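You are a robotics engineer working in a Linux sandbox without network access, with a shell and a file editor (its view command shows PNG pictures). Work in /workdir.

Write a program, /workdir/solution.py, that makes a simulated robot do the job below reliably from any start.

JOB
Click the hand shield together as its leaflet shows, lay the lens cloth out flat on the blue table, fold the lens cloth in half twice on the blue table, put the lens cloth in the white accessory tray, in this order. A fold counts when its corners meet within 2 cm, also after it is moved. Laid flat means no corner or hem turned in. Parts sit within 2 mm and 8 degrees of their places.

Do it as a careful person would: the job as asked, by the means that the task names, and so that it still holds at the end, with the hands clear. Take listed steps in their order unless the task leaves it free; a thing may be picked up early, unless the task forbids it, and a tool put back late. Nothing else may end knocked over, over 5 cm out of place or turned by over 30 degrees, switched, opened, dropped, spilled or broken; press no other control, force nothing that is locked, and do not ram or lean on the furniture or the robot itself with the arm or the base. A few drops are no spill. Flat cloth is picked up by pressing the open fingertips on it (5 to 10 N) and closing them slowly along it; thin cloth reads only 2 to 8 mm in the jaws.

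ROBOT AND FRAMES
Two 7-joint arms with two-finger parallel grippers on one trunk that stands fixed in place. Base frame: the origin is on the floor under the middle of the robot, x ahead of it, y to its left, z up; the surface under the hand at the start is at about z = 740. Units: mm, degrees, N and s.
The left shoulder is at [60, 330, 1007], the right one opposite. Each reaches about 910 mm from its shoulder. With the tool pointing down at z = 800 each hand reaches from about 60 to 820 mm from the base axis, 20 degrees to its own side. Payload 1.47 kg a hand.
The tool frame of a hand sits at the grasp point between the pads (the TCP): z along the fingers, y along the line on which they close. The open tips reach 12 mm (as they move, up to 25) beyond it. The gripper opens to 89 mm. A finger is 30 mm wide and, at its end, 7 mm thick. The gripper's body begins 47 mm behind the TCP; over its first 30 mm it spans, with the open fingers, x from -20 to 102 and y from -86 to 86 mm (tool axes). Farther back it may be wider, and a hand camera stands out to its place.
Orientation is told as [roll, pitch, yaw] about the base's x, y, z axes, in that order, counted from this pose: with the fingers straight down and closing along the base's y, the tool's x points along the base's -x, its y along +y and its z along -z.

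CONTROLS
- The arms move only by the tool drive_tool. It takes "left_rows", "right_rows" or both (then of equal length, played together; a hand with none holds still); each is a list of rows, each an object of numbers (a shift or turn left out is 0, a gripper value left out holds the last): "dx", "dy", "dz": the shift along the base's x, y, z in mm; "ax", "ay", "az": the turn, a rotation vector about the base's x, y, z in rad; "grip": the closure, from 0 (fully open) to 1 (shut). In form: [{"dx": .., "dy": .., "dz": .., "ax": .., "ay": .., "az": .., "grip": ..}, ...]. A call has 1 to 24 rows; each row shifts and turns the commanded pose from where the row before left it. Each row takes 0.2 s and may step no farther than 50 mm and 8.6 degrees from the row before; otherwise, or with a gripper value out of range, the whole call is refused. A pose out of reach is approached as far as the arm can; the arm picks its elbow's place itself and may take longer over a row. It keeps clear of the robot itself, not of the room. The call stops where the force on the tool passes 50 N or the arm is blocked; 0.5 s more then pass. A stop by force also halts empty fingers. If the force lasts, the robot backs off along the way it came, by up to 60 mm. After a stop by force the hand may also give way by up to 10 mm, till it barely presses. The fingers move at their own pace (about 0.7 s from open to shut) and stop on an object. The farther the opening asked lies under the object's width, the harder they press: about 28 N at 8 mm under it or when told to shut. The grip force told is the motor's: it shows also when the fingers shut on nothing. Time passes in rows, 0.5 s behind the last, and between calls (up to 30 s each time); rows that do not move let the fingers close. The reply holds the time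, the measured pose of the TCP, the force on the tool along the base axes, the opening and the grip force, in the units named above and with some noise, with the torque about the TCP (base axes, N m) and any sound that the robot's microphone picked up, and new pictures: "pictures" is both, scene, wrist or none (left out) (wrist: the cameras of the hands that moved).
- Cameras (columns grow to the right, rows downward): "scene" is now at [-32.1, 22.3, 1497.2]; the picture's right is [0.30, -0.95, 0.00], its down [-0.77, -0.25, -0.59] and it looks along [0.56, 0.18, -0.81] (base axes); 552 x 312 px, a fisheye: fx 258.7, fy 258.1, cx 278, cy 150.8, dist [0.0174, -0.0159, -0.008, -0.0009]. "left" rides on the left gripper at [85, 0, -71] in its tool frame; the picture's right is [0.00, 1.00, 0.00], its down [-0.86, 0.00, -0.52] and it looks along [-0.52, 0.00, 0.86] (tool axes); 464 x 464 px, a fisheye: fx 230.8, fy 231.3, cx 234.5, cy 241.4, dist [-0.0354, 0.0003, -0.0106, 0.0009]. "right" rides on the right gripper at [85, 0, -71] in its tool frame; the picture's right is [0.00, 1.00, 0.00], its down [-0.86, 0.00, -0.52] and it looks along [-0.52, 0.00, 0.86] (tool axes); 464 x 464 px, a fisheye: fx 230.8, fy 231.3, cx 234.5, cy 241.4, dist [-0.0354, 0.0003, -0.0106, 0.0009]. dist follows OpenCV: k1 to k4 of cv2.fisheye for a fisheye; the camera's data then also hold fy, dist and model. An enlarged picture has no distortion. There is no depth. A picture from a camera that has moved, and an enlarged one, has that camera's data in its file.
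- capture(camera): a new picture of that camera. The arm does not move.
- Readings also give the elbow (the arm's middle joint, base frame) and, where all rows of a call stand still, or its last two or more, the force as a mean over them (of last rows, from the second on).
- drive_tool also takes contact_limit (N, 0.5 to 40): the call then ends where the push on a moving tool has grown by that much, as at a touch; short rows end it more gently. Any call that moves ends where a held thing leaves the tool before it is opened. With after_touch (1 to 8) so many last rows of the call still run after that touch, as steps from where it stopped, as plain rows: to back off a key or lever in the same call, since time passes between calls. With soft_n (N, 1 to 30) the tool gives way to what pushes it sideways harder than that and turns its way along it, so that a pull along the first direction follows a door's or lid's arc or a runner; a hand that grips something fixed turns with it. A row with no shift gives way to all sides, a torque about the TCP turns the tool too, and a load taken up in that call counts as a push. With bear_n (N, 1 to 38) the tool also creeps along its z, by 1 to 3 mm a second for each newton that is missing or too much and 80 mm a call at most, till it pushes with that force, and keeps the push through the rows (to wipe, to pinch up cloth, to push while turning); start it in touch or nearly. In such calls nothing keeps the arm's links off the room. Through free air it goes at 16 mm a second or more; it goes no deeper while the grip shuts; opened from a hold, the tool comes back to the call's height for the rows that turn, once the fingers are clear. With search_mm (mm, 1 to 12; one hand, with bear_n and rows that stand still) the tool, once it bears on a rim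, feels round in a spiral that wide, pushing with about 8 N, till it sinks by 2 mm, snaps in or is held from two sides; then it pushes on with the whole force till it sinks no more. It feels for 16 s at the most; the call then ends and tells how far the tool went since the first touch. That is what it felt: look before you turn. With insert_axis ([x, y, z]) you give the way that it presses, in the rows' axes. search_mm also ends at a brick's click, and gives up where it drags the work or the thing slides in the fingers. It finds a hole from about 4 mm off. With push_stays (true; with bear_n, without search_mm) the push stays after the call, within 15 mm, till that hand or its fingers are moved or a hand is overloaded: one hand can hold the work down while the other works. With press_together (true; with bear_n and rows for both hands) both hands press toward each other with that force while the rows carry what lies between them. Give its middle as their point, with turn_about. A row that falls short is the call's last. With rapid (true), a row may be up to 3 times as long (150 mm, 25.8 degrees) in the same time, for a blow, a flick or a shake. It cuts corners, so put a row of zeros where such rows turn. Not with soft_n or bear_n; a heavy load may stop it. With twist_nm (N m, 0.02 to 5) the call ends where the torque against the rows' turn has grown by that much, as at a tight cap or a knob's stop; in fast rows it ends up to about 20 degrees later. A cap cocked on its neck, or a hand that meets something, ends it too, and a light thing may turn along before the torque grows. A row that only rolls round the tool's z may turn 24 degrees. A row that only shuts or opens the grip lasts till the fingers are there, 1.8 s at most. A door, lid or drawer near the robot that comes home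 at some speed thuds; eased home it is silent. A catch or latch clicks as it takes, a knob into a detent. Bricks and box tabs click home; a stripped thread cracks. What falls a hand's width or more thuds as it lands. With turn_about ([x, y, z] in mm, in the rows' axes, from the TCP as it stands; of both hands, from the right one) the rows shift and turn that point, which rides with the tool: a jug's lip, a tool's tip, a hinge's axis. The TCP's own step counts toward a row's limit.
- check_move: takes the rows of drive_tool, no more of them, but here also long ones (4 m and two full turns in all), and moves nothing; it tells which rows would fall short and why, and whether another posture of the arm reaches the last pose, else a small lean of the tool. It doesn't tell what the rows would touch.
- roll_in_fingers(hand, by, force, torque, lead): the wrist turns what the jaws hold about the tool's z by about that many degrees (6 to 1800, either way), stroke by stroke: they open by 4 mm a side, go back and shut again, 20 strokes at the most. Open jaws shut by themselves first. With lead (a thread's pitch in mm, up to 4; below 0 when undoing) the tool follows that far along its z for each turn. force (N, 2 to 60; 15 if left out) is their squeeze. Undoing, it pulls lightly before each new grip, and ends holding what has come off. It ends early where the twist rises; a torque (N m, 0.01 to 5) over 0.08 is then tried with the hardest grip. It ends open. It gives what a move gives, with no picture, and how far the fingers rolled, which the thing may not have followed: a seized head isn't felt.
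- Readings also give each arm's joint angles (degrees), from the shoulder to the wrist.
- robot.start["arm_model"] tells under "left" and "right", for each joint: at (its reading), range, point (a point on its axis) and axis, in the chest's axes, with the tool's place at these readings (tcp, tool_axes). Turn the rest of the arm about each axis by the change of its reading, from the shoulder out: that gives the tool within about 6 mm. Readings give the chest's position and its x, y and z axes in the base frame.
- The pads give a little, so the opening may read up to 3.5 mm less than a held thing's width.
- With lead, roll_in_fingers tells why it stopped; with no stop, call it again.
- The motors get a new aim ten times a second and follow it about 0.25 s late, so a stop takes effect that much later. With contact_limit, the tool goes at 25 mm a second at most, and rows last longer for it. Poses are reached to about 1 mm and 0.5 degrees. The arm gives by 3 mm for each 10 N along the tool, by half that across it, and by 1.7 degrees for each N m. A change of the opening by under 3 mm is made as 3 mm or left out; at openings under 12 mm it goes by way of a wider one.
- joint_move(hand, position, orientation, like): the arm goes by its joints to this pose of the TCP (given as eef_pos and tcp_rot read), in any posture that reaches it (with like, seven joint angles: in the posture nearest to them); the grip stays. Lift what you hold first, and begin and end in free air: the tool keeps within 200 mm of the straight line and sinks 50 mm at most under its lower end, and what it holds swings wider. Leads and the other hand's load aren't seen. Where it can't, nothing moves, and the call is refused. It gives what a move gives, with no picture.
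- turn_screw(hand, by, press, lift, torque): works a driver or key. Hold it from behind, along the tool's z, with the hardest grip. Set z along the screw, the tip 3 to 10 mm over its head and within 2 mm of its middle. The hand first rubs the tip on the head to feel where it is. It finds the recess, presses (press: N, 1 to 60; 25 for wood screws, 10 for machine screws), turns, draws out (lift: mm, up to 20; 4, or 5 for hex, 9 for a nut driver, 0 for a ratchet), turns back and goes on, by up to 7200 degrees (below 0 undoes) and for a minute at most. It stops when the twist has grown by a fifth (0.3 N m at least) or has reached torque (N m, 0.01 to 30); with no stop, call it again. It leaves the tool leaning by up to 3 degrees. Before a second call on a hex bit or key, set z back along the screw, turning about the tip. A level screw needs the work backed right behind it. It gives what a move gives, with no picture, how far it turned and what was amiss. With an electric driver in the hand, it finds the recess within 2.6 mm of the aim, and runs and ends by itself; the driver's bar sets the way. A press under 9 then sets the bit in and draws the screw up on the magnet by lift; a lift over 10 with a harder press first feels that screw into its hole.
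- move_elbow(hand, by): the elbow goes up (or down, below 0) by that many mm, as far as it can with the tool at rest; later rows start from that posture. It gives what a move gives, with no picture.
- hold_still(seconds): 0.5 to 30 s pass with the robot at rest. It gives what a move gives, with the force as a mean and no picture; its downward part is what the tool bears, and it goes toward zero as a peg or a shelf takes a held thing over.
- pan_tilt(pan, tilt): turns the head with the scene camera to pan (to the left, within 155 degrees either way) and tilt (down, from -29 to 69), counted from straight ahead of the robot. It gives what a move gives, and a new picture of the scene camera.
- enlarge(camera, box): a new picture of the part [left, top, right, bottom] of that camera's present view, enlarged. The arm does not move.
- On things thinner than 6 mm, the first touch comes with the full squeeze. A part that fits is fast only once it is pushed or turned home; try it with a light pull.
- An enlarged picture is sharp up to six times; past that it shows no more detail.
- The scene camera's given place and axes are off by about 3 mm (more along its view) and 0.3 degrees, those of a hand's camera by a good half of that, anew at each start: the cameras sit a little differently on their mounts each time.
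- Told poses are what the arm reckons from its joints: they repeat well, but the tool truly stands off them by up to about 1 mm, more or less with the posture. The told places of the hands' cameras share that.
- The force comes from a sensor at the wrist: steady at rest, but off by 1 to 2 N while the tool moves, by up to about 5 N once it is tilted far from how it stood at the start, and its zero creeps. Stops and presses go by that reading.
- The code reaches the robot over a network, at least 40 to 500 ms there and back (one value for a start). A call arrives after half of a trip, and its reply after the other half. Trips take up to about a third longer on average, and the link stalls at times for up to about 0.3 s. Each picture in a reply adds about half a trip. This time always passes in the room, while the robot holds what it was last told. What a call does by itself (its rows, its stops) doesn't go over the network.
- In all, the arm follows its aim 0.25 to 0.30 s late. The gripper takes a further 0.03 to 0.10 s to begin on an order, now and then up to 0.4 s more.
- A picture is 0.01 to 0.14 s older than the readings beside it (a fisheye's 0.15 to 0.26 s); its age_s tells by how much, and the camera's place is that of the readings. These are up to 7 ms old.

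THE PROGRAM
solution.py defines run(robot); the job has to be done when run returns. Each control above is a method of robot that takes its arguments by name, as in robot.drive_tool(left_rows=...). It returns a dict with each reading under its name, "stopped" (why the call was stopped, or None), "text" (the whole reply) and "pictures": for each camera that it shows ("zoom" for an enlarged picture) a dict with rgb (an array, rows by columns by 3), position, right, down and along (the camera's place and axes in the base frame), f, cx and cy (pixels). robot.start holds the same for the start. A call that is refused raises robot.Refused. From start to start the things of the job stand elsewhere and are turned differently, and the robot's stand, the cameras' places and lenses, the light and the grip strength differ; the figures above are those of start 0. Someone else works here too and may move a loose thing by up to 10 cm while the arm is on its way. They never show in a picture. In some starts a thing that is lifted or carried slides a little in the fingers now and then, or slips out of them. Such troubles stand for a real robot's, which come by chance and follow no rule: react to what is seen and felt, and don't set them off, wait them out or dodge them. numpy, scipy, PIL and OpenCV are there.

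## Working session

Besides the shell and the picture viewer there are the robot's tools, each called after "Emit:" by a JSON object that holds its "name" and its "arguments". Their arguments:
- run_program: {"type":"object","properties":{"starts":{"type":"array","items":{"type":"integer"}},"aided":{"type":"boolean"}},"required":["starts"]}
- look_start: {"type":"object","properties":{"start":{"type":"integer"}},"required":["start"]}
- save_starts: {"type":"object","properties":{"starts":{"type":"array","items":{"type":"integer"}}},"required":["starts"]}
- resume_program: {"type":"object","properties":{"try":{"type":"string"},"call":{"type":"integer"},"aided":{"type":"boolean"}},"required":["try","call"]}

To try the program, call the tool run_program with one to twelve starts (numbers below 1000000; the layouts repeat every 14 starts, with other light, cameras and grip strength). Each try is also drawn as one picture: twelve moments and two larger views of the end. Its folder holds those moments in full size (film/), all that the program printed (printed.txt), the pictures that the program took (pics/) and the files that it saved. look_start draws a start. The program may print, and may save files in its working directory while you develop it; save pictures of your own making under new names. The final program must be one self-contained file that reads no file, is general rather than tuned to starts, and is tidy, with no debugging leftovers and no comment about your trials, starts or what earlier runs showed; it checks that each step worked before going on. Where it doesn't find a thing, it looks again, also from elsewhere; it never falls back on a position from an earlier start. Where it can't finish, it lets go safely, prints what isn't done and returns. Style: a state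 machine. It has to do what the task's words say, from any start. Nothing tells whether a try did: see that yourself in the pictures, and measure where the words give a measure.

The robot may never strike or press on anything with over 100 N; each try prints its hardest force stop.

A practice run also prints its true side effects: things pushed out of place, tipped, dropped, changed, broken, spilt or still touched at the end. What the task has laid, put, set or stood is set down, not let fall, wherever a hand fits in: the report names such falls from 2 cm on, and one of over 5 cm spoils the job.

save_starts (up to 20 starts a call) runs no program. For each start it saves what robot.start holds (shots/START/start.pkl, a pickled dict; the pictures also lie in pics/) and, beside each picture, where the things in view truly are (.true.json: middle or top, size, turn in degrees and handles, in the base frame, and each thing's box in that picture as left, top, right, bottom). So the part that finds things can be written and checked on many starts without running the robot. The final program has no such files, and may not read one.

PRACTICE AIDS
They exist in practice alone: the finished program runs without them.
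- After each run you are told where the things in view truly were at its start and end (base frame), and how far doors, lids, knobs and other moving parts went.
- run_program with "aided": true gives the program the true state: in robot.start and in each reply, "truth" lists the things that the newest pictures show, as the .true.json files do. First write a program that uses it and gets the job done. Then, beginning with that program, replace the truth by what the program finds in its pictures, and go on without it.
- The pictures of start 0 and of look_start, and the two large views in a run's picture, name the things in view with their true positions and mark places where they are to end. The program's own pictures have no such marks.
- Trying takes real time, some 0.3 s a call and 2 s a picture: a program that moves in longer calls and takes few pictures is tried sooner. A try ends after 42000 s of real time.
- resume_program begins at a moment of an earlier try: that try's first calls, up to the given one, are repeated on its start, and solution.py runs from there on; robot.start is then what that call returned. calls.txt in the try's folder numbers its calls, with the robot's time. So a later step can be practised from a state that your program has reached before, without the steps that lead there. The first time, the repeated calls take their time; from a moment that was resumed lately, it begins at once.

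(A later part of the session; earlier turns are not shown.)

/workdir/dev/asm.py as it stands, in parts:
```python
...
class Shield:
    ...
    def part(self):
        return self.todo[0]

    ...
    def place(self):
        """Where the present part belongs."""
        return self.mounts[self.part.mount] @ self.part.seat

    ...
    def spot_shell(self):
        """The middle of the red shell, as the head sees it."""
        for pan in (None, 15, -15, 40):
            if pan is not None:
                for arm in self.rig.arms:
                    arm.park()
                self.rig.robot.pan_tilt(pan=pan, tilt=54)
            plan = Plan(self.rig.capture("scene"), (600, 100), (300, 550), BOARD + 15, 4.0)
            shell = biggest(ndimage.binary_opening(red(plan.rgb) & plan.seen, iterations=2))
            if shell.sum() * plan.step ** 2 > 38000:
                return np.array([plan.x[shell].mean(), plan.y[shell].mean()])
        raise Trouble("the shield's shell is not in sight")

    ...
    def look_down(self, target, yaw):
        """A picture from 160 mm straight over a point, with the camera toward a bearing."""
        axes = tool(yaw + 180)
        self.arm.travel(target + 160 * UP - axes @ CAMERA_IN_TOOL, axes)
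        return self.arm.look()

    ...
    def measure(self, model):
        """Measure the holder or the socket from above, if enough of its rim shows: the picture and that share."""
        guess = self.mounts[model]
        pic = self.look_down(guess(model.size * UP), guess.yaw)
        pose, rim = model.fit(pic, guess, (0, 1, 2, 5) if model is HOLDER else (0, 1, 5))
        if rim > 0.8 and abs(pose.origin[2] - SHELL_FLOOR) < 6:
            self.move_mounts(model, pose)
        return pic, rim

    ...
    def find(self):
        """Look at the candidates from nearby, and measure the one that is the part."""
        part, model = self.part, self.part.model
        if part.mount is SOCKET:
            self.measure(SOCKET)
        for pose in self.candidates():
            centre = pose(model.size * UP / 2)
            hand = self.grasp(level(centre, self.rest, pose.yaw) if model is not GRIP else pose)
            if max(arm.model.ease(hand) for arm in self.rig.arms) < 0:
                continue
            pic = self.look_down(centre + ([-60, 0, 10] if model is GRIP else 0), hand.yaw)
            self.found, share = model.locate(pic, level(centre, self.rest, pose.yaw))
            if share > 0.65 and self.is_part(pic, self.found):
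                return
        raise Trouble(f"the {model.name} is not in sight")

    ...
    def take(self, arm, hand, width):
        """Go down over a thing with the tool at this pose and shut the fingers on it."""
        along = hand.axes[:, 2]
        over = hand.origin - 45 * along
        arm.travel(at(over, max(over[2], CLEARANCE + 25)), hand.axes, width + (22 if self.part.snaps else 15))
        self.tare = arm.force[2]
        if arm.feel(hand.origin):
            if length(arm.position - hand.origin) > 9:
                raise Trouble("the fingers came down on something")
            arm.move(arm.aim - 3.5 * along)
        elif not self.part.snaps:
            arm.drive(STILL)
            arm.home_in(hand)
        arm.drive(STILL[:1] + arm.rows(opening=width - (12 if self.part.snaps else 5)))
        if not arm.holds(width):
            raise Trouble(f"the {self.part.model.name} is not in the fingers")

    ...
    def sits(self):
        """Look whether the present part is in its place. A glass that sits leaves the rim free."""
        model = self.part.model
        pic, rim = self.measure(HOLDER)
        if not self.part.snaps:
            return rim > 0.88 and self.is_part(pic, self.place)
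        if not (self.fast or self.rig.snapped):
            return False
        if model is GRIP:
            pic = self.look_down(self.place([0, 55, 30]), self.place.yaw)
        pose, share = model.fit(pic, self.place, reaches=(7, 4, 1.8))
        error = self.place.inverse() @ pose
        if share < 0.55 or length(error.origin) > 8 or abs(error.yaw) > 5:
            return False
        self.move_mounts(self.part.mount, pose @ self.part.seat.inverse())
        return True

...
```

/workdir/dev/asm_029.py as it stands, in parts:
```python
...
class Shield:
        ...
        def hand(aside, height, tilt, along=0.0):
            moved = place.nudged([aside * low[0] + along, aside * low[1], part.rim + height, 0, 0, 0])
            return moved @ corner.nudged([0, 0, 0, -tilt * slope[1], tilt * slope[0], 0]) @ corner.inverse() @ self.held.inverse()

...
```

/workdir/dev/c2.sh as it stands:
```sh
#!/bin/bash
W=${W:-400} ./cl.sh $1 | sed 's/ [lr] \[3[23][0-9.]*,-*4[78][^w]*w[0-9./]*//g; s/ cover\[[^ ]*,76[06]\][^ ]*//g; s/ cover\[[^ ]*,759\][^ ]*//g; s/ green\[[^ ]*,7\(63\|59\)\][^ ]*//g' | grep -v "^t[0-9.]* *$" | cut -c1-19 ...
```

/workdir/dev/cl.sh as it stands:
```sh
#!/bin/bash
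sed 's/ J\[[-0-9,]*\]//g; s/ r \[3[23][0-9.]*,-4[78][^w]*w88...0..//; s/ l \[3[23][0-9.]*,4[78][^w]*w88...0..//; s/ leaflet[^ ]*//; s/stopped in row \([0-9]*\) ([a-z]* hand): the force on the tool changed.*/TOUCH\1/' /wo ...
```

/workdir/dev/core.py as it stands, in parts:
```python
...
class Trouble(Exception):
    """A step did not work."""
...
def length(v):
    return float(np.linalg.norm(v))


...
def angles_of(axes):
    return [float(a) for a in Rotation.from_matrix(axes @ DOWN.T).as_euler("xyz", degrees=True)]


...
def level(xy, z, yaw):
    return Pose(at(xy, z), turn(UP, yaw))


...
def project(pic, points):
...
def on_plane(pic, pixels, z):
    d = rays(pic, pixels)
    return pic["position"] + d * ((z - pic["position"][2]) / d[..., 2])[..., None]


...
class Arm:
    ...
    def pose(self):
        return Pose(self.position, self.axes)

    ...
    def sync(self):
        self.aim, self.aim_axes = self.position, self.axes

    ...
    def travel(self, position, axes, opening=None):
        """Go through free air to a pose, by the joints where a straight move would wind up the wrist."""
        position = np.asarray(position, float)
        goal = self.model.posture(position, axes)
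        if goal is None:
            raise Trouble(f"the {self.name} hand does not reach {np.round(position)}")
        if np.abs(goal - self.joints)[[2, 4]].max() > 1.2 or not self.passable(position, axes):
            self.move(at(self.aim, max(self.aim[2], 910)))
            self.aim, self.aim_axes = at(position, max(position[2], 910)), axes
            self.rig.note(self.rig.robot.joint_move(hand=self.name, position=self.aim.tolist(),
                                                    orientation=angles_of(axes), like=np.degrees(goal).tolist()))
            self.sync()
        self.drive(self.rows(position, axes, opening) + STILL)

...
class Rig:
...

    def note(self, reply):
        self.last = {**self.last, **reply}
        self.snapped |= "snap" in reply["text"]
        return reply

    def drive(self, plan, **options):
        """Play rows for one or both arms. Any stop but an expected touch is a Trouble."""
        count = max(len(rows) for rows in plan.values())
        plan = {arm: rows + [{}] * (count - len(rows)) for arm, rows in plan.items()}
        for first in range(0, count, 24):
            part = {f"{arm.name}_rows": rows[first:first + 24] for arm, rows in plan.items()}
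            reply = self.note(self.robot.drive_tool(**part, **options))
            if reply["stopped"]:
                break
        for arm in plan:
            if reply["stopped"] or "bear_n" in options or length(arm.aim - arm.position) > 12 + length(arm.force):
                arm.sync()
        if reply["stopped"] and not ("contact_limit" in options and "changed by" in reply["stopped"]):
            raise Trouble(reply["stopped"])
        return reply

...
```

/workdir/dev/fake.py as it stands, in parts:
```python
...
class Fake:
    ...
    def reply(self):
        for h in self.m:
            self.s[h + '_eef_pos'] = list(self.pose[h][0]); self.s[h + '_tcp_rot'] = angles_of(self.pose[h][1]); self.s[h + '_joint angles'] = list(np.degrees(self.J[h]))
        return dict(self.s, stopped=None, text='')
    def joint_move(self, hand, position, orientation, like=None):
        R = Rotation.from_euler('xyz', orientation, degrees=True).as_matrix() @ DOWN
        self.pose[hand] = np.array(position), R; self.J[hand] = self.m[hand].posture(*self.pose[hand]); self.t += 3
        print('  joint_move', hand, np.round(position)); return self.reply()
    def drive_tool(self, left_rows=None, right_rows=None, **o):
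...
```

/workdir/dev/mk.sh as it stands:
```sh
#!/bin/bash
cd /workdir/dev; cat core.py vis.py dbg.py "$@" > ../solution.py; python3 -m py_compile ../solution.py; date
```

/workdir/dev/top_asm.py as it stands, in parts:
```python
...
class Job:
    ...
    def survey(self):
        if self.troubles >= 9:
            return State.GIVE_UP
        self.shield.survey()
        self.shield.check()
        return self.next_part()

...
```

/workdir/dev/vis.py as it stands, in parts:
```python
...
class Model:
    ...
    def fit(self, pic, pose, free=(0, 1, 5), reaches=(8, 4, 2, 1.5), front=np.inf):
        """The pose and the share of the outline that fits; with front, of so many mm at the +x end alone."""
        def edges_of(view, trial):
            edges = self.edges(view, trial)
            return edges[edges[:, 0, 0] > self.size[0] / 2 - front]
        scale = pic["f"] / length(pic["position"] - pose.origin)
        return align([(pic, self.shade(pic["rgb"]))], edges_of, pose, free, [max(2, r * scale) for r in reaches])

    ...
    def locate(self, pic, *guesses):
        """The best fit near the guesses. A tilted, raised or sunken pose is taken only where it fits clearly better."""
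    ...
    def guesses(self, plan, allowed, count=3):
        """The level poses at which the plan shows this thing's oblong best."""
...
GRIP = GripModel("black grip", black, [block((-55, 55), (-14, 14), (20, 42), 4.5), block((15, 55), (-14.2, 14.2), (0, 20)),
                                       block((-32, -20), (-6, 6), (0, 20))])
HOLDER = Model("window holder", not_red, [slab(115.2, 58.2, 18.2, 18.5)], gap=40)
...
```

```bash
cd /workdir/dev; python3 - <<'E'
s=open('asm.py').read()
s=s.replace('''        pose, rim = model.fit(pic, guess, (0, 1, 2, 5) if model is HOLDER else (0, 1, 5))
''','''        pose, rim = model.fit(pic, guess, (0, 1, 5) if self.part.snaps else (0, 1, 2, 5))
''')
s=s.replace('''            pic = self.look_down(centre + ([-60, 0, 10] if model is GRIP else 0), hand.yaw)
            self.found, share = model.locate(pic, level(centre, self.rest, pose.yaw))
''','''            guesses = [level(centre, self.rest, pose.yaw)]
            if model is not GRIP and length(centre - self.place.origin) < 70:
                rim = self.place.origin[2] + part.rim
                guesses.append(level(on_plane(self.overview, project(self.overview, centre), rim + model.size[2] / 2), rim, pose.yaw))
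            pic = self.look_down(centre + ([-60, 0, 10] if model is GRIP else 0), hand.yaw)
            self.found, share = model.locate(pic, *guesses)
''')
s=s.replace("hand.axes, width + (22 if self.part.snaps else 15))","hand.axes, width + 21)")
s=s.replace('''        if share < 0.55 or length(error.origin) > 8 or abs(error.yaw) > 5:
            return False
''','''        if share < 0.35 or length(error.origin) > 8 or abs(error.yaw) > 5:
            return self.rig.snapped
''')
s=s.replace('''        """Look whether the present part is in its place. A glass that sits leaves the rim free."""''','''        """Whether the present part is in its place: a glass leaves the rim free, the others have snapped in."""''')
open('asm.py','w').write(s)
s=open('core.py').read()
s=s.replace('''            self.rig.note(self.rig.robot.joint_move(hand=self.name, position=self.aim.tolist(),
                                                    orientation=angles_of(axes), like=np.degrees(goal).tolist()))
            self.sync()
''','''            self.rig.call([self], "joint_move", hand=self.name, position=self.aim.tolist(),
                          orientation=angles_of(axes), like=np.degrees(goal).tolist())
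            self.sync()
''')
s=s.replace('''    def note(self, reply):
        self.last = {**self.last, **reply}
        self.snapped |= "snap" in reply["text"]
        return reply
''','''    def note(self, reply):
        self.last = {**self.last, **reply}
        self.snapped |= "snap" in reply["text"]
        return reply

    def call(self, arms, control, **arguments):
        """Use a control that moves these arms."""
        try:
            return self.note(getattr(self.robot, control)(**arguments))
        except self.robot.Refused as refusal:
            for arm in arms:
                arm.sync()
            raise Trouble(str(refusal)) from refusal
''')
s=s.replace("            reply = self.note(self.robot.drive_tool(**part, **options))\n","            reply = self.call(plan, \"drive_tool\", **part, **options)\n")
open('core.py','w').write(s)
s=open('top_asm.py').read()
s=s.replace('''        for arm in self.rig.arms:
            arm.sync()
        if self.troubles''','''        if self.troubles''')
open('top_asm.py','w').write(s)
E
./mk.sh asm.py top_asm.py; for s in 60 63 67; do echo "=== $s"; cat ../runs/031_start$s/printed.txt; done;  ./c2.sh 031_start60 | grep -v "^    locate" | awk '/^== LINE_UP/{buf=""} {buf=buf"\n"$0} /^!!/{print buf; buf=""}' | cut -c1-150 | head -50
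```

```text
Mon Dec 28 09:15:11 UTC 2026
=== 60
SEAT_PART the clear cover glass jams
SEAT_PART the yellow retainer jams
DONE 236.8
=== 63
LINE_UP the part has slid in the fingers
LINE_UP the part has slid in the fingers
DONE 239.7
=== 67
LINE_UP stopped in row 6 (right hand): the held thing left the tool; the commanded pose is now the measured one
LINE_UP stopped in row 2 (right hand): the held thing left the tool; the commanded pose is now the measured one
LINE_UP the dark green filter glass does not go in
PICK_PART the yellow retainer is not in the fingers
CHECK_PART the part does not sit in its place
SEAT_PART the black grip jams
DONE 314.8

== LINE_UP
t30.7 r [530.4,-139.7,821.5] [-0.2,0.3,-90.3] F[0.1,-0.4,-0.2] w51.2/16.6  
t32.9 r [550.5,57.1,821.4] [-0.1,0.3,-90.3] F[-0.1,-0.2,-0.1] w51.2/16.3  
  pic 004_size_up cover[550,58,802]y-90t0 glass[412,-225,753]y81t7 shield[434,55,771]y0t0 shield[604,58,766]y-90t0
    fit clear cover glass [550.5  57.5 800.7] yaw 89.7 moved [ 0.29 -0.05 -0.21] [0.  0.9 0. ] share 0.98
t35.3 r [650.8,56.6,808.0] [-0.2,0.9,-90.2] F[-0.1,-0.3,0.1] w51.2/16.6  
t36.5 r [650.6,55.7,797.4] [-0.3,0.9,-90.2] F[0.0,-0.4,0.0] w51.2/16.8  
t37.6 r [650.7,56.0,798.0] [-0.3,0.9,-90.2] F[0.1,-0.2,0.1] w51.2/16.6  
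  pic 005_line_up cover[651,57,778]y-90t1 glass[412,-225,753]y81t7 shield[434,55,771]y0t0 shield[604,58,766]y-90t0
    fit window holder [650.2  58.  753.3] yaw 90.0 moved [0.51 0.01 0.  ] [0. 0. 0.] share 0.96
    fit clear cover glass [650.6  56.7 777.3] yaw 89.8 moved [0.12 0.   0.  ] [0. 0. 0.] share 0.95
t40.7 r [651.1,56.2,797.2] [-5.4,1.1,-90.7] F[-3.6,-1.9,6.5] w51.2/15.9  
t43.3 r [650.1,56.4,796.8] [-5.4,0.8,-90.7] F[-2.6,-2.4,7.1] w51.2/16.3  
t46.1 r [647.3,57.4,792.3] [-5.9,0.7,-90.3] F[0.1,0.6,2.5] w51.2/17.2  
t48.6 r [646.5,58.5,791.9] [-5.9,0.9,-90.4] F[-1.0,0.4,0.4] w51.2/15.8  
t49.6 r [647.3,58.3,792.0] [-5.8,0.9,-90.4] F[-0.7,0.5,-0.2] w51.2/16.5  right hand out of reach, approached as far as the arm can: row 1 (row 1: the 
== SEAT_PART
t50.8 r [647.2,58.1,791.7] [-5.9,0.9,-90.4] F[-0.5,-0.1,0.0] w51.2/16.3 TOUCH2
t52.4 r [647.7,58.3,790.3] [-5.7,0.8,-90.4] F[-0.1,-0.7,0.7] w51.2/15.8 TOUCH4
!! the clear cover glass jams

== LINE_UP
t146.8 r [410.9,-227.1,823.5] [4.3,4.2,-98.7] F[0.1,0.0,-0.4] w50.8/27.5  
t149.4 r [553.0,57.6,823.2] [0.2,0.1,-90.5] F[0.1,-0.2,-0.5] w50.8/27.5  
  pic 018_size_up glass[553,59,806]y89t1 shield[434,55,771]y0t0 shield[606,57,766]y-91t0
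    fit yellow retainer [553.2  58.3 800.2] yaw 89.5 moved [ 0.64 -0.12  2.99] [-0.  -0.8  0. ] share 0.85
t151.5 r [654.1,56.2,810.6] [0.1,-0.5,-90.5] F[0.1,0.0,-0.2] w50.8/27.6  
t152.7 r [653.2,56.4,798.8] [-0.1,-0.5,-90.4] F[-0.1,-0.2,-0.3] w50.8/28.3  
  pic 019_line_up glass[653,57,782]y89t1 shield[434,55,771]y0t0 shield[606,57,766]y-91t0
    fit window holder [652.1  57.  752.8] yaw 89.5 moved [0.58 0.58 0.  ] [0. 0. 0.] share 0.83
    fit yellow retainer [653.4  56.8 775.8] yaw 89.6 moved [0.06 0.   0.  ] [0. 0. 0.] share 1.00
t155.4 r [653.5,56.5,800.8] [-2.7,-2.1,-90.3] F[0.1,0.3,-0.5] w50.8/28.0  right hand out of reach, approached as far as the arm can: row 2 (row 2: the
t158.4 r [651.2,55.4,796.1] [2.7,0.3,-90.4] F[-0.1,0.0,-0.5] w50.8/28.0  
== SEAT_PART
t159.6 r [651.3,55.5,795.9] [2.7,0.3,-90.4] F[0.1,-0.4,0.2] w50.8/27.8 TOUCH2
t160.9 TOUCH2
!! the yellow retainer jams
```

```bash
cd /workdir/runs; grep -h -o "hand out of reach.*" 03[01]*/log.txt | cut -c1-260 | sort | uniq -c; grep -B3 -A1 "out of reach" 031_start60/log.txt | cut -c1-330
```

```text
      1 hand out of reach, approached as far as the arm can: row 1 (row 1: the arm is stretched; short by 3.0 mm and 0.0 degrees)
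      1 hand out of reach, approached as far as the arm can: row 1 (row 1: the arm is stretched; short by 4.0 mm and 0.0 degrees)
      1 hand out of reach, approached as far as the arm can: row 1 (row 1: the arm is stretched; short by 45.0 mm and 0.0 degrees)
      2 hand out of reach, approached as far as the arm can: row 2 (row 2: the arm is stretched; short by 3.0 mm and 3.0 degrees)
      1 hand out of reach, approached as far as the arm can: row 4 (row 4: the arm is stretched; short by 4.0 mm and 0.0 degrees)
t43.3 r [650.1,56.4,796.8] [-5.4,0.8,-90.7] F[-2.6,-2.4,7.1] T[-0.15,-0.18,-0.1] w51.2/16.3 J[30,74,7,25,-3,83,-56]  
t46.1 l [330.0,480.8,1020.2] [-0.1,0.1,-180.0] F[0.1,-0.3,0.1] T[0.04,0.02,0.0] w88.8/0.0 J[-15,-34,-11,138,-6,75,-22] r [647.3,57.4,792.3] [-5.9,0.7,-90.3] F[0.1,0.6,2.5] T[-0.12,0.01,0.03] w51.2/17.2 J[30,74,6,26,-2,83,-56]  
t48.6 r [646.5,58.5,791.9] [-5.9,0.9,-90.4] F[-1.0,0.4,0.4] T[0.06,-0.02,0.01] w51.2/15.8 J[31,73,4,28,0,82,-57]  
t49.6 r [647.3,58.3,792.0] [-5.8,0.9,-90.4] F[-0.7,0.5,-0.2] T[0.05,-0.03,0.01] w51.2/16.5 J[30,73,4,28,0,82,-57]  right hand out of reach, approached as far as the arm can: row 1 (row 1: the arm is stretched; short by 4.0 mm and 0.0 degrees)
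== SEAT_PART
--
!! the clear cover glass jams
== LINE_UP
t53.5 r [646.3,58.1,821.1] [-5.5,0.9,-90.4] F[-0.3,-0.2,0.1] T[0.05,-0.06,0.01] w51.2/16.4 J[31,75,4,19,-1,88,-56]  
t54.5 r [646.0,58.0,820.5] [-5.6,0.8,-90.4] F[-0.1,-0.4,-0.1] T[0.07,-0.03,-0.01] w51.2/16.4 J[31,75,4,20,-1,88,-56]  right hand out of reach, approached as far as the arm can: row 1 (row 1: the arm is stretched; short by 45.0 mm and 0.0 degrees)
t56.7 r [550.0,57.4,910.1] [-0.1,-0.1,-90.1] F[0.1,-0.6,-0.1] T[0.09,0.02,0.0] w51.2/15.8 J[36,33,3,80,-1,66,-50]  
--
  pic 019_line_up cover[652,57,766]y-91t0 green[653,57,763]y-91t0 cover[653,58,760]y-91t0 glass[653,57,782]y89t1 shield[434,55,771]y0t0 shield[606,57,766]y-91t0 leaflet[902,272,873]y-93t0
    fit window holder [652.1  57.  752.8] yaw 89.5 moved [0.58 0.58 0.  ] [0. 0. 0.] share 0.83
    fit yellow retainer [653.4  56.8 775.8] yaw 89.6 moved [0.06 0.   0.  ] [0. 0. 0.] share 1.00
t155.4 r [653.5,56.5,800.8] [-2.7,-2.1,-90.3] F[0.1,0.3,-0.5] T[-0.05,0.02,0.0] w50.8/28.0 J[31,75,7,24,-7,84,-54]  right hand out of reach, approached as far as the arm can: row 2 (row 2: the arm is stretched; short by 3.0 mm and 3.0 degrees)
t158.4 r [651.2,55.4,796.1] [2.7,0.3,-90.4] F[-0.1,0.0,-0.5] T[0.0,0.0,-0.01] w50.8/28.0 J[32,58,1,57,-2,62,-55]  
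```

```bash
cd /workdir/dev; ls; grep -n "low" asm_029.py | head; grep -h "J\[" ../runs/031_start4*/log.txt | grep -o " r \[6[45][0-9.]*,5[0-9.]*,[^J]*J[^]]*\]" | sed 's/F\[.*J/J/' | head -20
```

```text
a1.py
asm.py
asm_029.py
base.py
c2.sh
cal.py
chk.py
cl.py
cl.sh
cl2.py
cl3.py
clear.py
core.py
core_029.py
core_old.py
dbg.py
e1.py
e10.py
e11.py
e12.py
e13.py
e14.py
e15.py
e16.py
e17.py
e18.py
e2.py
e3.py
e4.py
e5.py
e6.py
e7.py
e8.py
e9.py
edges.py
f2.py
fake.py
home_in.txt
ident.py
ids.py
lg.sh
mk.sh
mont.py
off.py
ov.py
sh2.py
shape.py
sv.py
t1.py
t10.py
t11.py
t12.py
t13.py
t2.py
t3.py
t4.py
t5.py
t6.py
t7.py
t8.py
t9.py
top_asm.py
v1.py
v10.py
v11.py
v12.py
v13.py
v14.py
v15.py
v16.py
v17.py
v2.py
v3.py
v4.py
v5.py
v6.py
v7.py
v8.py
v9.py
vis.py
vis_029.py
120:        allowed = plan.x > self.middle[0] - 330
122:            allowed &= np.hypot(plan.x - place[0], plan.y - place[1]) > 25
124:        for guess in model.guesses(plan, allowed, 4):
261:        """Dip one side or corner below the rim, slide it against the wall, which centres the light shell, and level."""
264:        low = np.sign((place.origin - arm.model.shoulder) @ place.axes)[:2] * [part.snaps, 1]
265:        corner = Pose(at(low * inside / 2, 0) - at(part.seat.origin, 0))
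266:        slope = np.degrees(5 * low / inside)
269:            moved = place.nudged([aside * low[0] + along, aside * low[1], part.rim + height, 0, 0, 0])
 r [649.9,56.7,810.6] [-0.2,1.0,-90.4] J[26,61,13,50,-11,69,-52]
 r [650.2,56.9,801.0] [-0.2,1.0,-90.4] J[26,61,13,50,-12,68,-52]
 r [650.6,57.3,795.6] [-5.4,1.2,-90.3] J[29,75,11,25,-7,83,-56]
 r [650.8,55.0,794.8] [-5.5,0.9,-90.4] J[30,74,7,26,-3,83,-56]
 r [650.7,55.0,792.3] [0.0,0.9,-90.3] J[31,61,3,52,-2,66,-55]
 r [651.3,55.1,782.8] [0.1,0.8,-90.3] J[31,62,3,52,-2,65,-55]
 r [651.2,54.4,847.9] [0.1,0.9,-90.3] J[31,58,4,48,-2,73,-55]
 r [651.6,55.2,810.5] [-0.1,2.0,-90.6] J[29,59,6,52,-3,67,-55]
 r [651.2,55.5,799.9] [-0.1,2.0,-90.6] J[29,60,6,52,-4,66,-55]
 r [651.4,55.6,794.3] [-5.7,1.8,-90.8] J[29,72,7,29,-2,81,-56]
 r [651.8,55.4,791.6] [0.0,1.8,-90.6] J[30,60,4,53,-2,65,-55]
 r [652.3,55.8,785.0] [0.0,1.8,-90.6] J[30,61,4,52,-3,64,-55]
 r [651.9,52.7,849.7] [-0.1,1.8,-90.6] J[30,57,5,49,-3,72,-55]
 r [651.2,54.7,807.9] [-0.1,0.6,-91.0] J[29,60,6,50,-5,68,-53]
 r [650.8,55.0,797.9] [-0.1,0.6,-91.0] J[29,61,6,51,-6,67,-53]
 r [651.0,55.1,798.2] [-0.1,0.6,-91.0] J[29,61,6,51,-5,67,-53]
 r [651.4,55.0,792.1] [-5.6,0.8,-91.0] J[30,76,7,23,-3,84,-56]
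 r [651.2,54.6,792.8] [0.1,0.7,-90.9] J[31,61,3,52,-3,66,-55]
 r [650.7,54.8,792.7] [-0.2,0.7,-90.8] J[31,61,3,51,-2,67,-55]
 r [650.6,55.2,792.9] [0.0,0.8,-90.9] J[31,61,3,51,-3,66,-55]
```

```bash
cd /workdir/dev; sed -i 's/low = np.sign((place.origin - arm.model.shoulder) @ place.axes)/low = np.sign((arm.model.shoulder - place.origin) @ place.axes)/; s/"""Dip one side or corner below the rim/"""Dip the near side or corner below the rim/' asm.py; ./mk.sh asm.py top_asm.py
```

```text
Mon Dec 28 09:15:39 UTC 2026
```

Emit:
{"name": "run_program", "arguments": {"starts": [56,68,46,67,60,71,76,81], "aided": true}}

```text
start 56: the program ran to its end; ended at 240 s after 151 calls; force stops 0; side effects: none; picture: runs/032_start56/film.png
truly, at the start (base frame, mm): clear cover glass middle [640.0, 12.0, 759.0], turned -90.0 degrees; dark green filter glass middle [560.0, 12.0, 759.0], turned -90.0 degrees; clear cover glass middle [480.0, 12.0, 759.0], turned -90.0 degrees; yellow glass retainer middle [360.0, -14.0, 756.0], turned 65.0 degrees; black shield grip middle [346.0, 214.0, 762.0], turned 180.0 degrees; lens cloth middle [489.0, 511.0, 760.0], its own corners [[486.0, 614.0, 741.0], [547.0, 531.0, 741.0], [427.0, 400.0, 741.0], [446.0, 423.0, 780.0]], 22% lying open; blue table top [670.0, 490.0, 740.0], turned -90.0 degrees; white accessory tray top [519.0, 743.0, 744.0], turned -71.0 degrees; short kitting board middle [520.0, 130.0, 749.0], turned -90.0 degrees; hand shield middle [554.0, 208.0, 766.0], turned -90.0 degrees; shield leaflet middle [833.0, 427.0, 873.0], turned -97.0 degrees
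truly, at the end (base frame, mm): clear cover glass middle [593.0, 209.0, 760.0], turned -91.0 degrees; dark green filter glass middle [593.0, 209.0, 763.0], turned -91.0 degrees; clear cover glass middle [593.0, 209.0, 766.0], turned -91.0 degrees; yellow glass retainer middle [593.0, 208.0, 774.0], turned 89.0 degrees; black shield grip middle [458.0, 211.0, 774.0], turned -91.0 degrees; lens cloth middle [489.0, 511.0, 760.0], its own corners [[486.0, 614.0, 741.0], [547.0, 531.0, 741.0], [427.0, 400.0, 741.0], [446.0, 423.0, 780.0]], 22% lying open; hand shield middle [546.0, 209.0, 766.0], turned -91.0 degrees; short kitting board middle [520.0, 130.0, 749.0], turned -90.0 degrees
DONE 239.7

start 68: the program ran to its end; ended at 220 s after 158 calls; force stops 0; side effects: none; picture: runs/032_start68/film.png
truly, at the start (base frame, mm): clear cover glass middle [690.0, -138.0, 759.0], turned -90.0 degrees; dark green filter glass middle [610.0, -138.0, 759.0], turned -90.0 degrees; clear cover glass middle [530.0, -138.0, 759.0], turned -90.0 degrees; yellow glass retainer middle [420.0, -153.0, 756.0], turned -108.0 degrees; black shield grip middle [434.0, 55.0, 771.0], turned 0.0 degrees; lens cloth middle [629.0, 331.0, 759.0], its own corners [[616.0, 428.0, 741.0], [681.0, 346.0, 741.0], [592.0, 220.0, 741.0], [623.0, 248.0, 761.0]], 20% lying open; blue table top [720.0, 340.0, 740.0], turned -90.0 degrees; white accessory tray top [534.0, 590.0, 744.0], turned -108.0 degrees; short kitting board middle [570.0, -20.0, 749.0], turned -90.0 degrees; hand shield middle [604.0, 58.0, 766.0], turned -90.0 degrees
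truly, at the end (base frame, mm): clear cover glass middle [647.0, 53.0, 760.0], turned -90.0 degrees; dark green filter glass middle [647.0, 53.0, 763.0], turned -90.0 degrees; clear cover glass middle [565.0, 60.0, 764.0], turned -91.0 degrees; yellow glass retainer middle [420.0, -153.0, 756.0], turned -108.0 degrees; black shield grip middle [434.0, 55.0, 771.0], turned 0.0 degrees; lens cloth middle [629.0, 331.0, 759.0], its own corners [[616.0, 428.0, 741.0], [681.0, 346.0, 741.0], [592.0, 220.0, 741.0], [623.0, 248.0, 761.0]], 20% lying open; blue table top [720.0, 340.0, 740.0], turned -90.0 degrees; white accessory tray top [534.0, 590.0, 744.0], turned -108.0 degrees; short kitting board middle [570.0, -20.0, 749.0], turned -90.0 degrees; hand shield middle [600.0, 53.0, 766.0], turned -90.0 degrees; white accessory tray middle [534.0, 590.0, 755.0], turned -108.0 degrees
LINE_UP stopped in row 5 (right hand): the held thing left the tool; the commanded pose is now the measured one
LINE_UP the clear cover glass does not go in
LINE_UP the window holder is not where it was
LINE_UP stopped in row 5 (right hand): the held thing left the tool; the commanded pose is now the measured one
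FIND_PART the clear cover glass is not in sight
FIND_PART the right hand does not reach [602. 188. 850.]
FIND_PART the clear cover glass is not in sight
FIND_PART the clear cover glass is not in sight
FIND_PART the clear cover glass is not in sight
GIVE_UP 219.8

start 46: the program ran to its end; ended at 174 s after 119 calls; force stops 0; side effects: none; picture: runs/032_start46/film.png
truly, at the start (base frame, mm): clear cover glass middle [690.0, -138.0, 759.0], turned -90.0 degrees; dark green filter glass middle [610.0, -138.0, 759.0], turned -90.0 degrees; clear cover glass middle [530.0, -138.0, 759.0], turned -90.0 degrees; yellow glass retainer middle [412.0, -225.0, 753.0], turned 81.0 degrees; black shield grip middle [434.0, 55.0, 771.0], turned 0.0 degrees; lens cloth middle [524.0, 328.0, 759.0], its own corners [[500.0, 421.0, 741.0], [573.0, 345.0, 741.0], [487.0, 219.0, 741.0], [482.0, 248.0, 741.0]], 19% lying open; blue table top [720.0, 340.0, 740.0], turned -90.0 degrees; white accessory tray top [551.0, 582.0, 744.0], turned -72.0 degrees; short kitting board middle [570.0, -20.0, 749.0], turned -90.0 degrees; hand shield middle [604.0, 58.0, 766.0], turned -90.0 degrees
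truly, at the end (base frame, mm): clear cover glass middle [644.0, 57.0, 760.0], turned -91.0 degrees; dark green filter glass middle [644.0, 57.0, 763.0], turned -91.0 degrees; clear cover glass middle [644.0, 57.0, 766.0], turned -91.0 degrees; yellow glass retainer middle [644.0, 56.0, 774.0], turned 89.0 degrees; black shield grip middle [509.0, 59.0, 774.0], turned -91.0 degrees; lens cloth middle [524.0, 328.0, 759.0], its own corners [[500.0, 421.0, 741.0], [573.0, 345.0, 741.0], [487.0, 219.0, 741.0], [482.0, 248.0, 741.0]], 19% lying open; blue table top [720.0, 340.0, 740.0], turned -90.0 degrees; white accessory tray top [551.0, 582.0, 744.0], turned -72.0 degrees; hand shield middle [597.0, 57.0, 766.0], turned -91.0 degrees; short kitting board middle [570.0, -20.0, 749.0], turned -90.0 degrees; white accessory tray middle [551.0, 582.0, 755.0], turned -72.0 degrees
DONE 174.1

start 67: the program ran to its end; ended at 206 s after 136 calls; force stops 0; side effects: none; picture: runs/032_start67/film.png
truly, at the start (base frame, mm): clear cover glass middle [690.0, -188.0, 759.0], turned -90.0 degrees; dark green filter glass middle [610.0, -188.0, 759.0], turned -90.0 degrees; clear cover glass middle [530.0, -188.0, 759.0], turned -90.0 degrees; yellow glass retainer middle [419.0, -261.0, 755.0], turned -126.0 degrees; black shield grip middle [434.0, 5.0, 771.0], turned 0.0 degrees; lens cloth middle [609.0, 289.0, 760.0], its own corners [[601.0, 386.0, 741.0], [653.0, 289.0, 742.0], [552.0, 202.0, 742.0], [566.0, 228.0, 778.0]], 18% lying open; blue table top [720.0, 290.0, 740.0], turned -90.0 degrees; white accessory tray top [596.0, 521.0, 744.0], turned -103.0 degrees; hand shield middle [604.0, 8.0, 766.0], turned -90.0 degrees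; short kitting board middle [570.0, -70.0, 749.0], turned -90.0 degrees
truly, at the end (base frame, mm): clear cover glass middle [646.0, 5.0, 760.0], turned -90.0 degrees; dark green filter glass middle [646.0, 5.0, 763.0], turned -90.0 degrees; clear cover glass middle [646.0, 5.0, 766.0], turned -90.0 degrees; yellow glass retainer middle [645.0, 5.0, 774.0], turned -90.0 degrees; black shield grip middle [510.0, 5.0, 774.0], turned -90.0 degrees; lens cloth middle [609.0, 289.0, 760.0], its own corners [[601.0, 386.0, 741.0], [653.0, 289.0, 742.0], [552.0, 202.0, 742.0], [566.0, 228.0, 778.0]], 18% lying open; blue table top [720.0, 290.0, 740.0], turned -90.0 degrees; white accessory tray top [596.0, 521.0, 744.0], turned -103.0 degrees; hand shield middle [599.0, 5.0, 766.0], turned -90.0 degrees; short kitting board middle [570.0, -70.0, 749.0], turned -90.0 degrees; white accessory tray middle [596.0, 521.0, 755.0], turned -103.0 degrees
LINE_UP the part has slid in the fingers
DONE 205.5

start 60: the program ran to its end; ended at 194 s after 121 calls; force stops 0; side effects: none; picture: runs/032_start60/film.png
truly, at the start (base frame, mm): clear cover glass middle [690.0, -138.0, 759.0], turned -90.0 degrees; dark green filter glass middle [610.0, -138.0, 759.0], turned -90.0 degrees; clear cover glass middle [530.0, -138.0, 759.0], turned -90.0 degrees; yellow glass retainer middle [412.0, -225.0, 753.0], turned 81.0 degrees; black shield grip middle [434.0, 55.0, 771.0], turned 0.0 degrees; lens cloth middle [524.0, 328.0, 759.0], its own corners [[500.0, 421.0, 741.0], [573.0, 345.0, 741.0], [487.0, 219.0, 741.0], [482.0, 248.0, 741.0]], 19% lying open; blue table top [720.0, 340.0, 740.0], turned -90.0 degrees; white accessory tray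 top [551.0, 582.0, 744.0], turned -72.0 degrees; hand shield middle [604.0, 58.0, 766.0], turned -90.0 degrees; short kitting board middle [570.0, -20.0, 749.0], turned -90.0 degrees
truly, at the end (base frame, mm): clear cover glass middle [644.0, 55.0, 760.0], turned -90.0 degrees; dark green filter glass middle [644.0, 55.0, 763.0], turned -90.0 degrees; clear cover glass middle [644.0, 55.0, 766.0], turned -90.0 degrees; yellow glass retainer middle [643.0, 55.0, 774.0], turned 90.0 degrees; black shield grip middle [508.0, 56.0, 774.0], turned -91.0 degrees; lens cloth middle [524.0, 328.0, 759.0], its own corners [[500.0, 421.0, 741.0], [573.0, 345.0, 741.0], [487.0, 219.0, 741.0], [482.0, 248.0, 741.0]], 19% lying open; blue table top [720.0, 340.0, 740.0], turned -90.0 degrees; white accessory tray top [551.0, 582.0, 744.0], turned -72.0 degrees; hand shield middle [597.0, 55.0, 766.0], turned -90.0 degrees; short kitting board middle [570.0, -20.0, 749.0], turned -90.0 degrees; white accessory tray middle [551.0, 582.0, 755.0], turned -72.0 degrees
DONE 193.7

start 71: the program ran to its end; ended at 179 s after 118 calls; force stops 0; side effects: none; picture: runs/032_start71/film.png
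truly, at the start (base frame, mm): clear cover glass middle [690.0, -138.0, 759.0], turned -90.0 degrees; dark green filter glass middle [610.0, -138.0, 759.0], turned -90.0 degrees; clear cover glass middle [530.0, -138.0, 759.0], turned -90.0 degrees; yellow glass retainer middle [432.0, -171.0, 756.0], turned -151.0 degrees; black shield grip middle [434.0, 55.0, 771.0], turned 0.0 degrees; lens cloth middle [617.0, 288.0, 759.0], its own corners [[638.0, 390.0, 741.0], [673.0, 303.0, 743.0], [537.0, 215.0, 741.0], [530.0, 227.0, 741.0]], 24% lying open; blue table top [720.0, 340.0, 740.0], turned -90.0 degrees; white accessory tray top [570.0, 580.0, 744.0], turned -77.0 degrees; hand shield middle [604.0, 58.0, 766.0], turned -90.0 degrees; short kitting board middle [570.0, -20.0, 749.0], turned -90.0 degrees
truly, at the end (base frame, mm): clear cover glass middle [646.0, 59.0, 760.0], turned -90.0 degrees; dark green filter glass middle [646.0, 59.0, 763.0], turned -90.0 degrees; clear cover glass middle [646.0, 59.0, 766.0], turned -90.0 degrees; yellow glass retainer middle [646.0, 59.0, 774.0], turned -90.0 degrees; black shield grip middle [511.0, 59.0, 774.0], turned -90.0 degrees; lens cloth middle [617.0, 288.0, 759.0], its own corners [[638.0, 390.0, 741.0], [673.0, 303.0, 743.0], [537.0, 215.0, 741.0], [530.0, 227.0, 741.0]], 24% lying open; blue table top [720.0, 340.0, 740.0], turned -90.0 degrees; white accessory tray top [570.0, 580.0, 744.0], turned -77.0 degrees; hand shield middle [599.0, 59.0, 766.0], turned -90.0 degrees; short kitting board middle [570.0, -20.0, 749.0], turned -90.0 degrees; white accessory tray middle [570.0, 580.0, 755.0], turned -77.0 degrees
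DONE 179.2

start 76: the program ran to its end; ended at 215 s after 128 calls; force stops 0; side effects: none; picture: runs/032_start76/film.png
truly, at the start (base frame, mm): clear cover glass middle [640.0, 12.0, 759.0], turned -90.0 degrees; dark green filter glass middle [560.0, 12.0, 759.0], turned -90.0 degrees; clear cover glass middle [480.0, 12.0, 759.0], turned -90.0 degrees; yellow glass retainer middle [393.0, -8.0, 756.0], turned -116.0 degrees; black shield grip middle [384.0, 205.0, 771.0], turned 0.0 degrees; lens cloth middle [473.0, 495.0, 757.0], its own corners [[467.0, 591.0, 741.0], [525.0, 494.0, 741.0], [419.0, 394.0, 741.0], [456.0, 422.0, 752.0]], 17% lying open; blue table top [670.0, 490.0, 740.0], turned -90.0 degrees; white accessory tray top [501.0, 779.0, 744.0], turned -111.0 degrees; short kitting board middle [520.0, 130.0, 749.0], turned -90.0 degrees; hand shield middle [554.0, 208.0, 766.0], turned -90.0 degrees
truly, at the end (base frame, mm): clear cover glass middle [596.0, 209.0, 760.0], turned -90.0 degrees; dark green filter glass middle [596.0, 210.0, 763.0], turned -90.0 degrees; clear cover glass middle [595.0, 209.0, 766.0], turned -90.0 degrees; yellow glass retainer middle [596.0, 209.0, 774.0], turned -90.0 degrees; black shield grip middle [461.0, 209.0, 774.0], turned -90.0 degrees; lens cloth middle [473.0, 495.0, 757.0], its own corners [[467.0, 591.0, 741.0], [525.0, 494.0, 741.0], [419.0, 394.0, 741.0], [456.0, 422.0, 752.0]], 17% lying open; hand shield middle [549.0, 209.0, 766.0], turned -90.0 degrees; short kitting board middle [520.0, 130.0, 749.0], turned -90.0 degrees
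PICK_PART the clear cover glass is not in the fingers
DONE 214.7

start 81: the program ran to its end; ended at 437 s after 257 calls; force stops 0; side effects: hs grip on the floor; picture: runs/032_start81/film.png
truly, at the start (base frame, mm): clear cover glass middle [690.0, -188.0, 759.0], turned -90.0 degrees; dark green filter glass middle [610.0, -188.0, 759.0], turned -90.0 degrees; clear cover glass middle [530.0, -188.0, 759.0], turned -90.0 degrees; yellow glass retainer middle [419.0, -261.0, 755.0], turned -126.0 degrees; black shield grip middle [434.0, 5.0, 771.0], turned 0.0 degrees; lens cloth middle [609.0, 289.0, 760.0], its own corners [[601.0, 386.0, 741.0], [653.0, 289.0, 742.0], [552.0, 202.0, 742.0], [566.0, 228.0, 778.0]], 18% lying open; blue table top [720.0, 290.0, 740.0], turned -90.0 degrees; white accessory tray top [596.0, 521.0, 744.0], turned -103.0 degrees; short kitting board middle [570.0, -70.0, 749.0], turned -90.0 degrees; hand shield middle [604.0, 8.0, 766.0], turned -90.0 degrees
truly, at the end (base frame, mm): clear cover glass middle [642.0, 3.0, 760.0], turned -91.0 degrees; dark green filter glass middle [642.0, 3.0, 763.0], turned -91.0 degrees; clear cover glass middle [642.0, 3.0, 766.0], turned -91.0 degrees; yellow glass retainer middle [642.0, 3.0, 774.0], turned -91.0 degrees; black shield grip middle [319.0, 40.0, 14.0], turned -140.0 degrees; lens cloth middle [609.0, 289.0, 760.0], its own corners [[601.0, 386.0, 741.0], [653.0, 289.0, 742.0], [552.0, 202.0, 742.0], [566.0, 228.0, 778.0]], 18% lying open; blue table top [720.0, 290.0, 740.0], turned -90.0 degrees; white accessory tray top [596.0, 521.0, 744.0], turned -103.0 degrees; hand shield middle [596.0, 4.0, 766.0], turned -91.0 degrees; short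 kitting board middle [570.0, -70.0, 749.0], turned -90.0 degrees; shield leaflet middle [882.0, 244.0, 873.0], turned -96.0 degrees; white accessory tray middle [596.0, 521.0, 755.0], turned -103.0 degrees
LINE_UP the part has slid in the fingers
LINE_UP the part has slid in the fingers
LINE_UP the part has slid in the fingers
LINE_UP the part has slid in the fingers
SEAT_PART stopped in row 3 (right hand): the arm was blocked (hand on something outside); the commanded pose is now the measured one
SEAT_PART stopped in row 3 (right hand): the arm was blocked (hand on something outside); the commanded pose is now the measured one
SEAT_PART stopped in row 3 (right hand): the arm was blocked (hand on something outside); the commanded pose is now the measured one
LINE_UP stopped in row 2 (right hand): the held thing left the tool; the commanded pose is now the measured one
FIND_PART the black grip is not in sight
GIVE_UP 436.5
```

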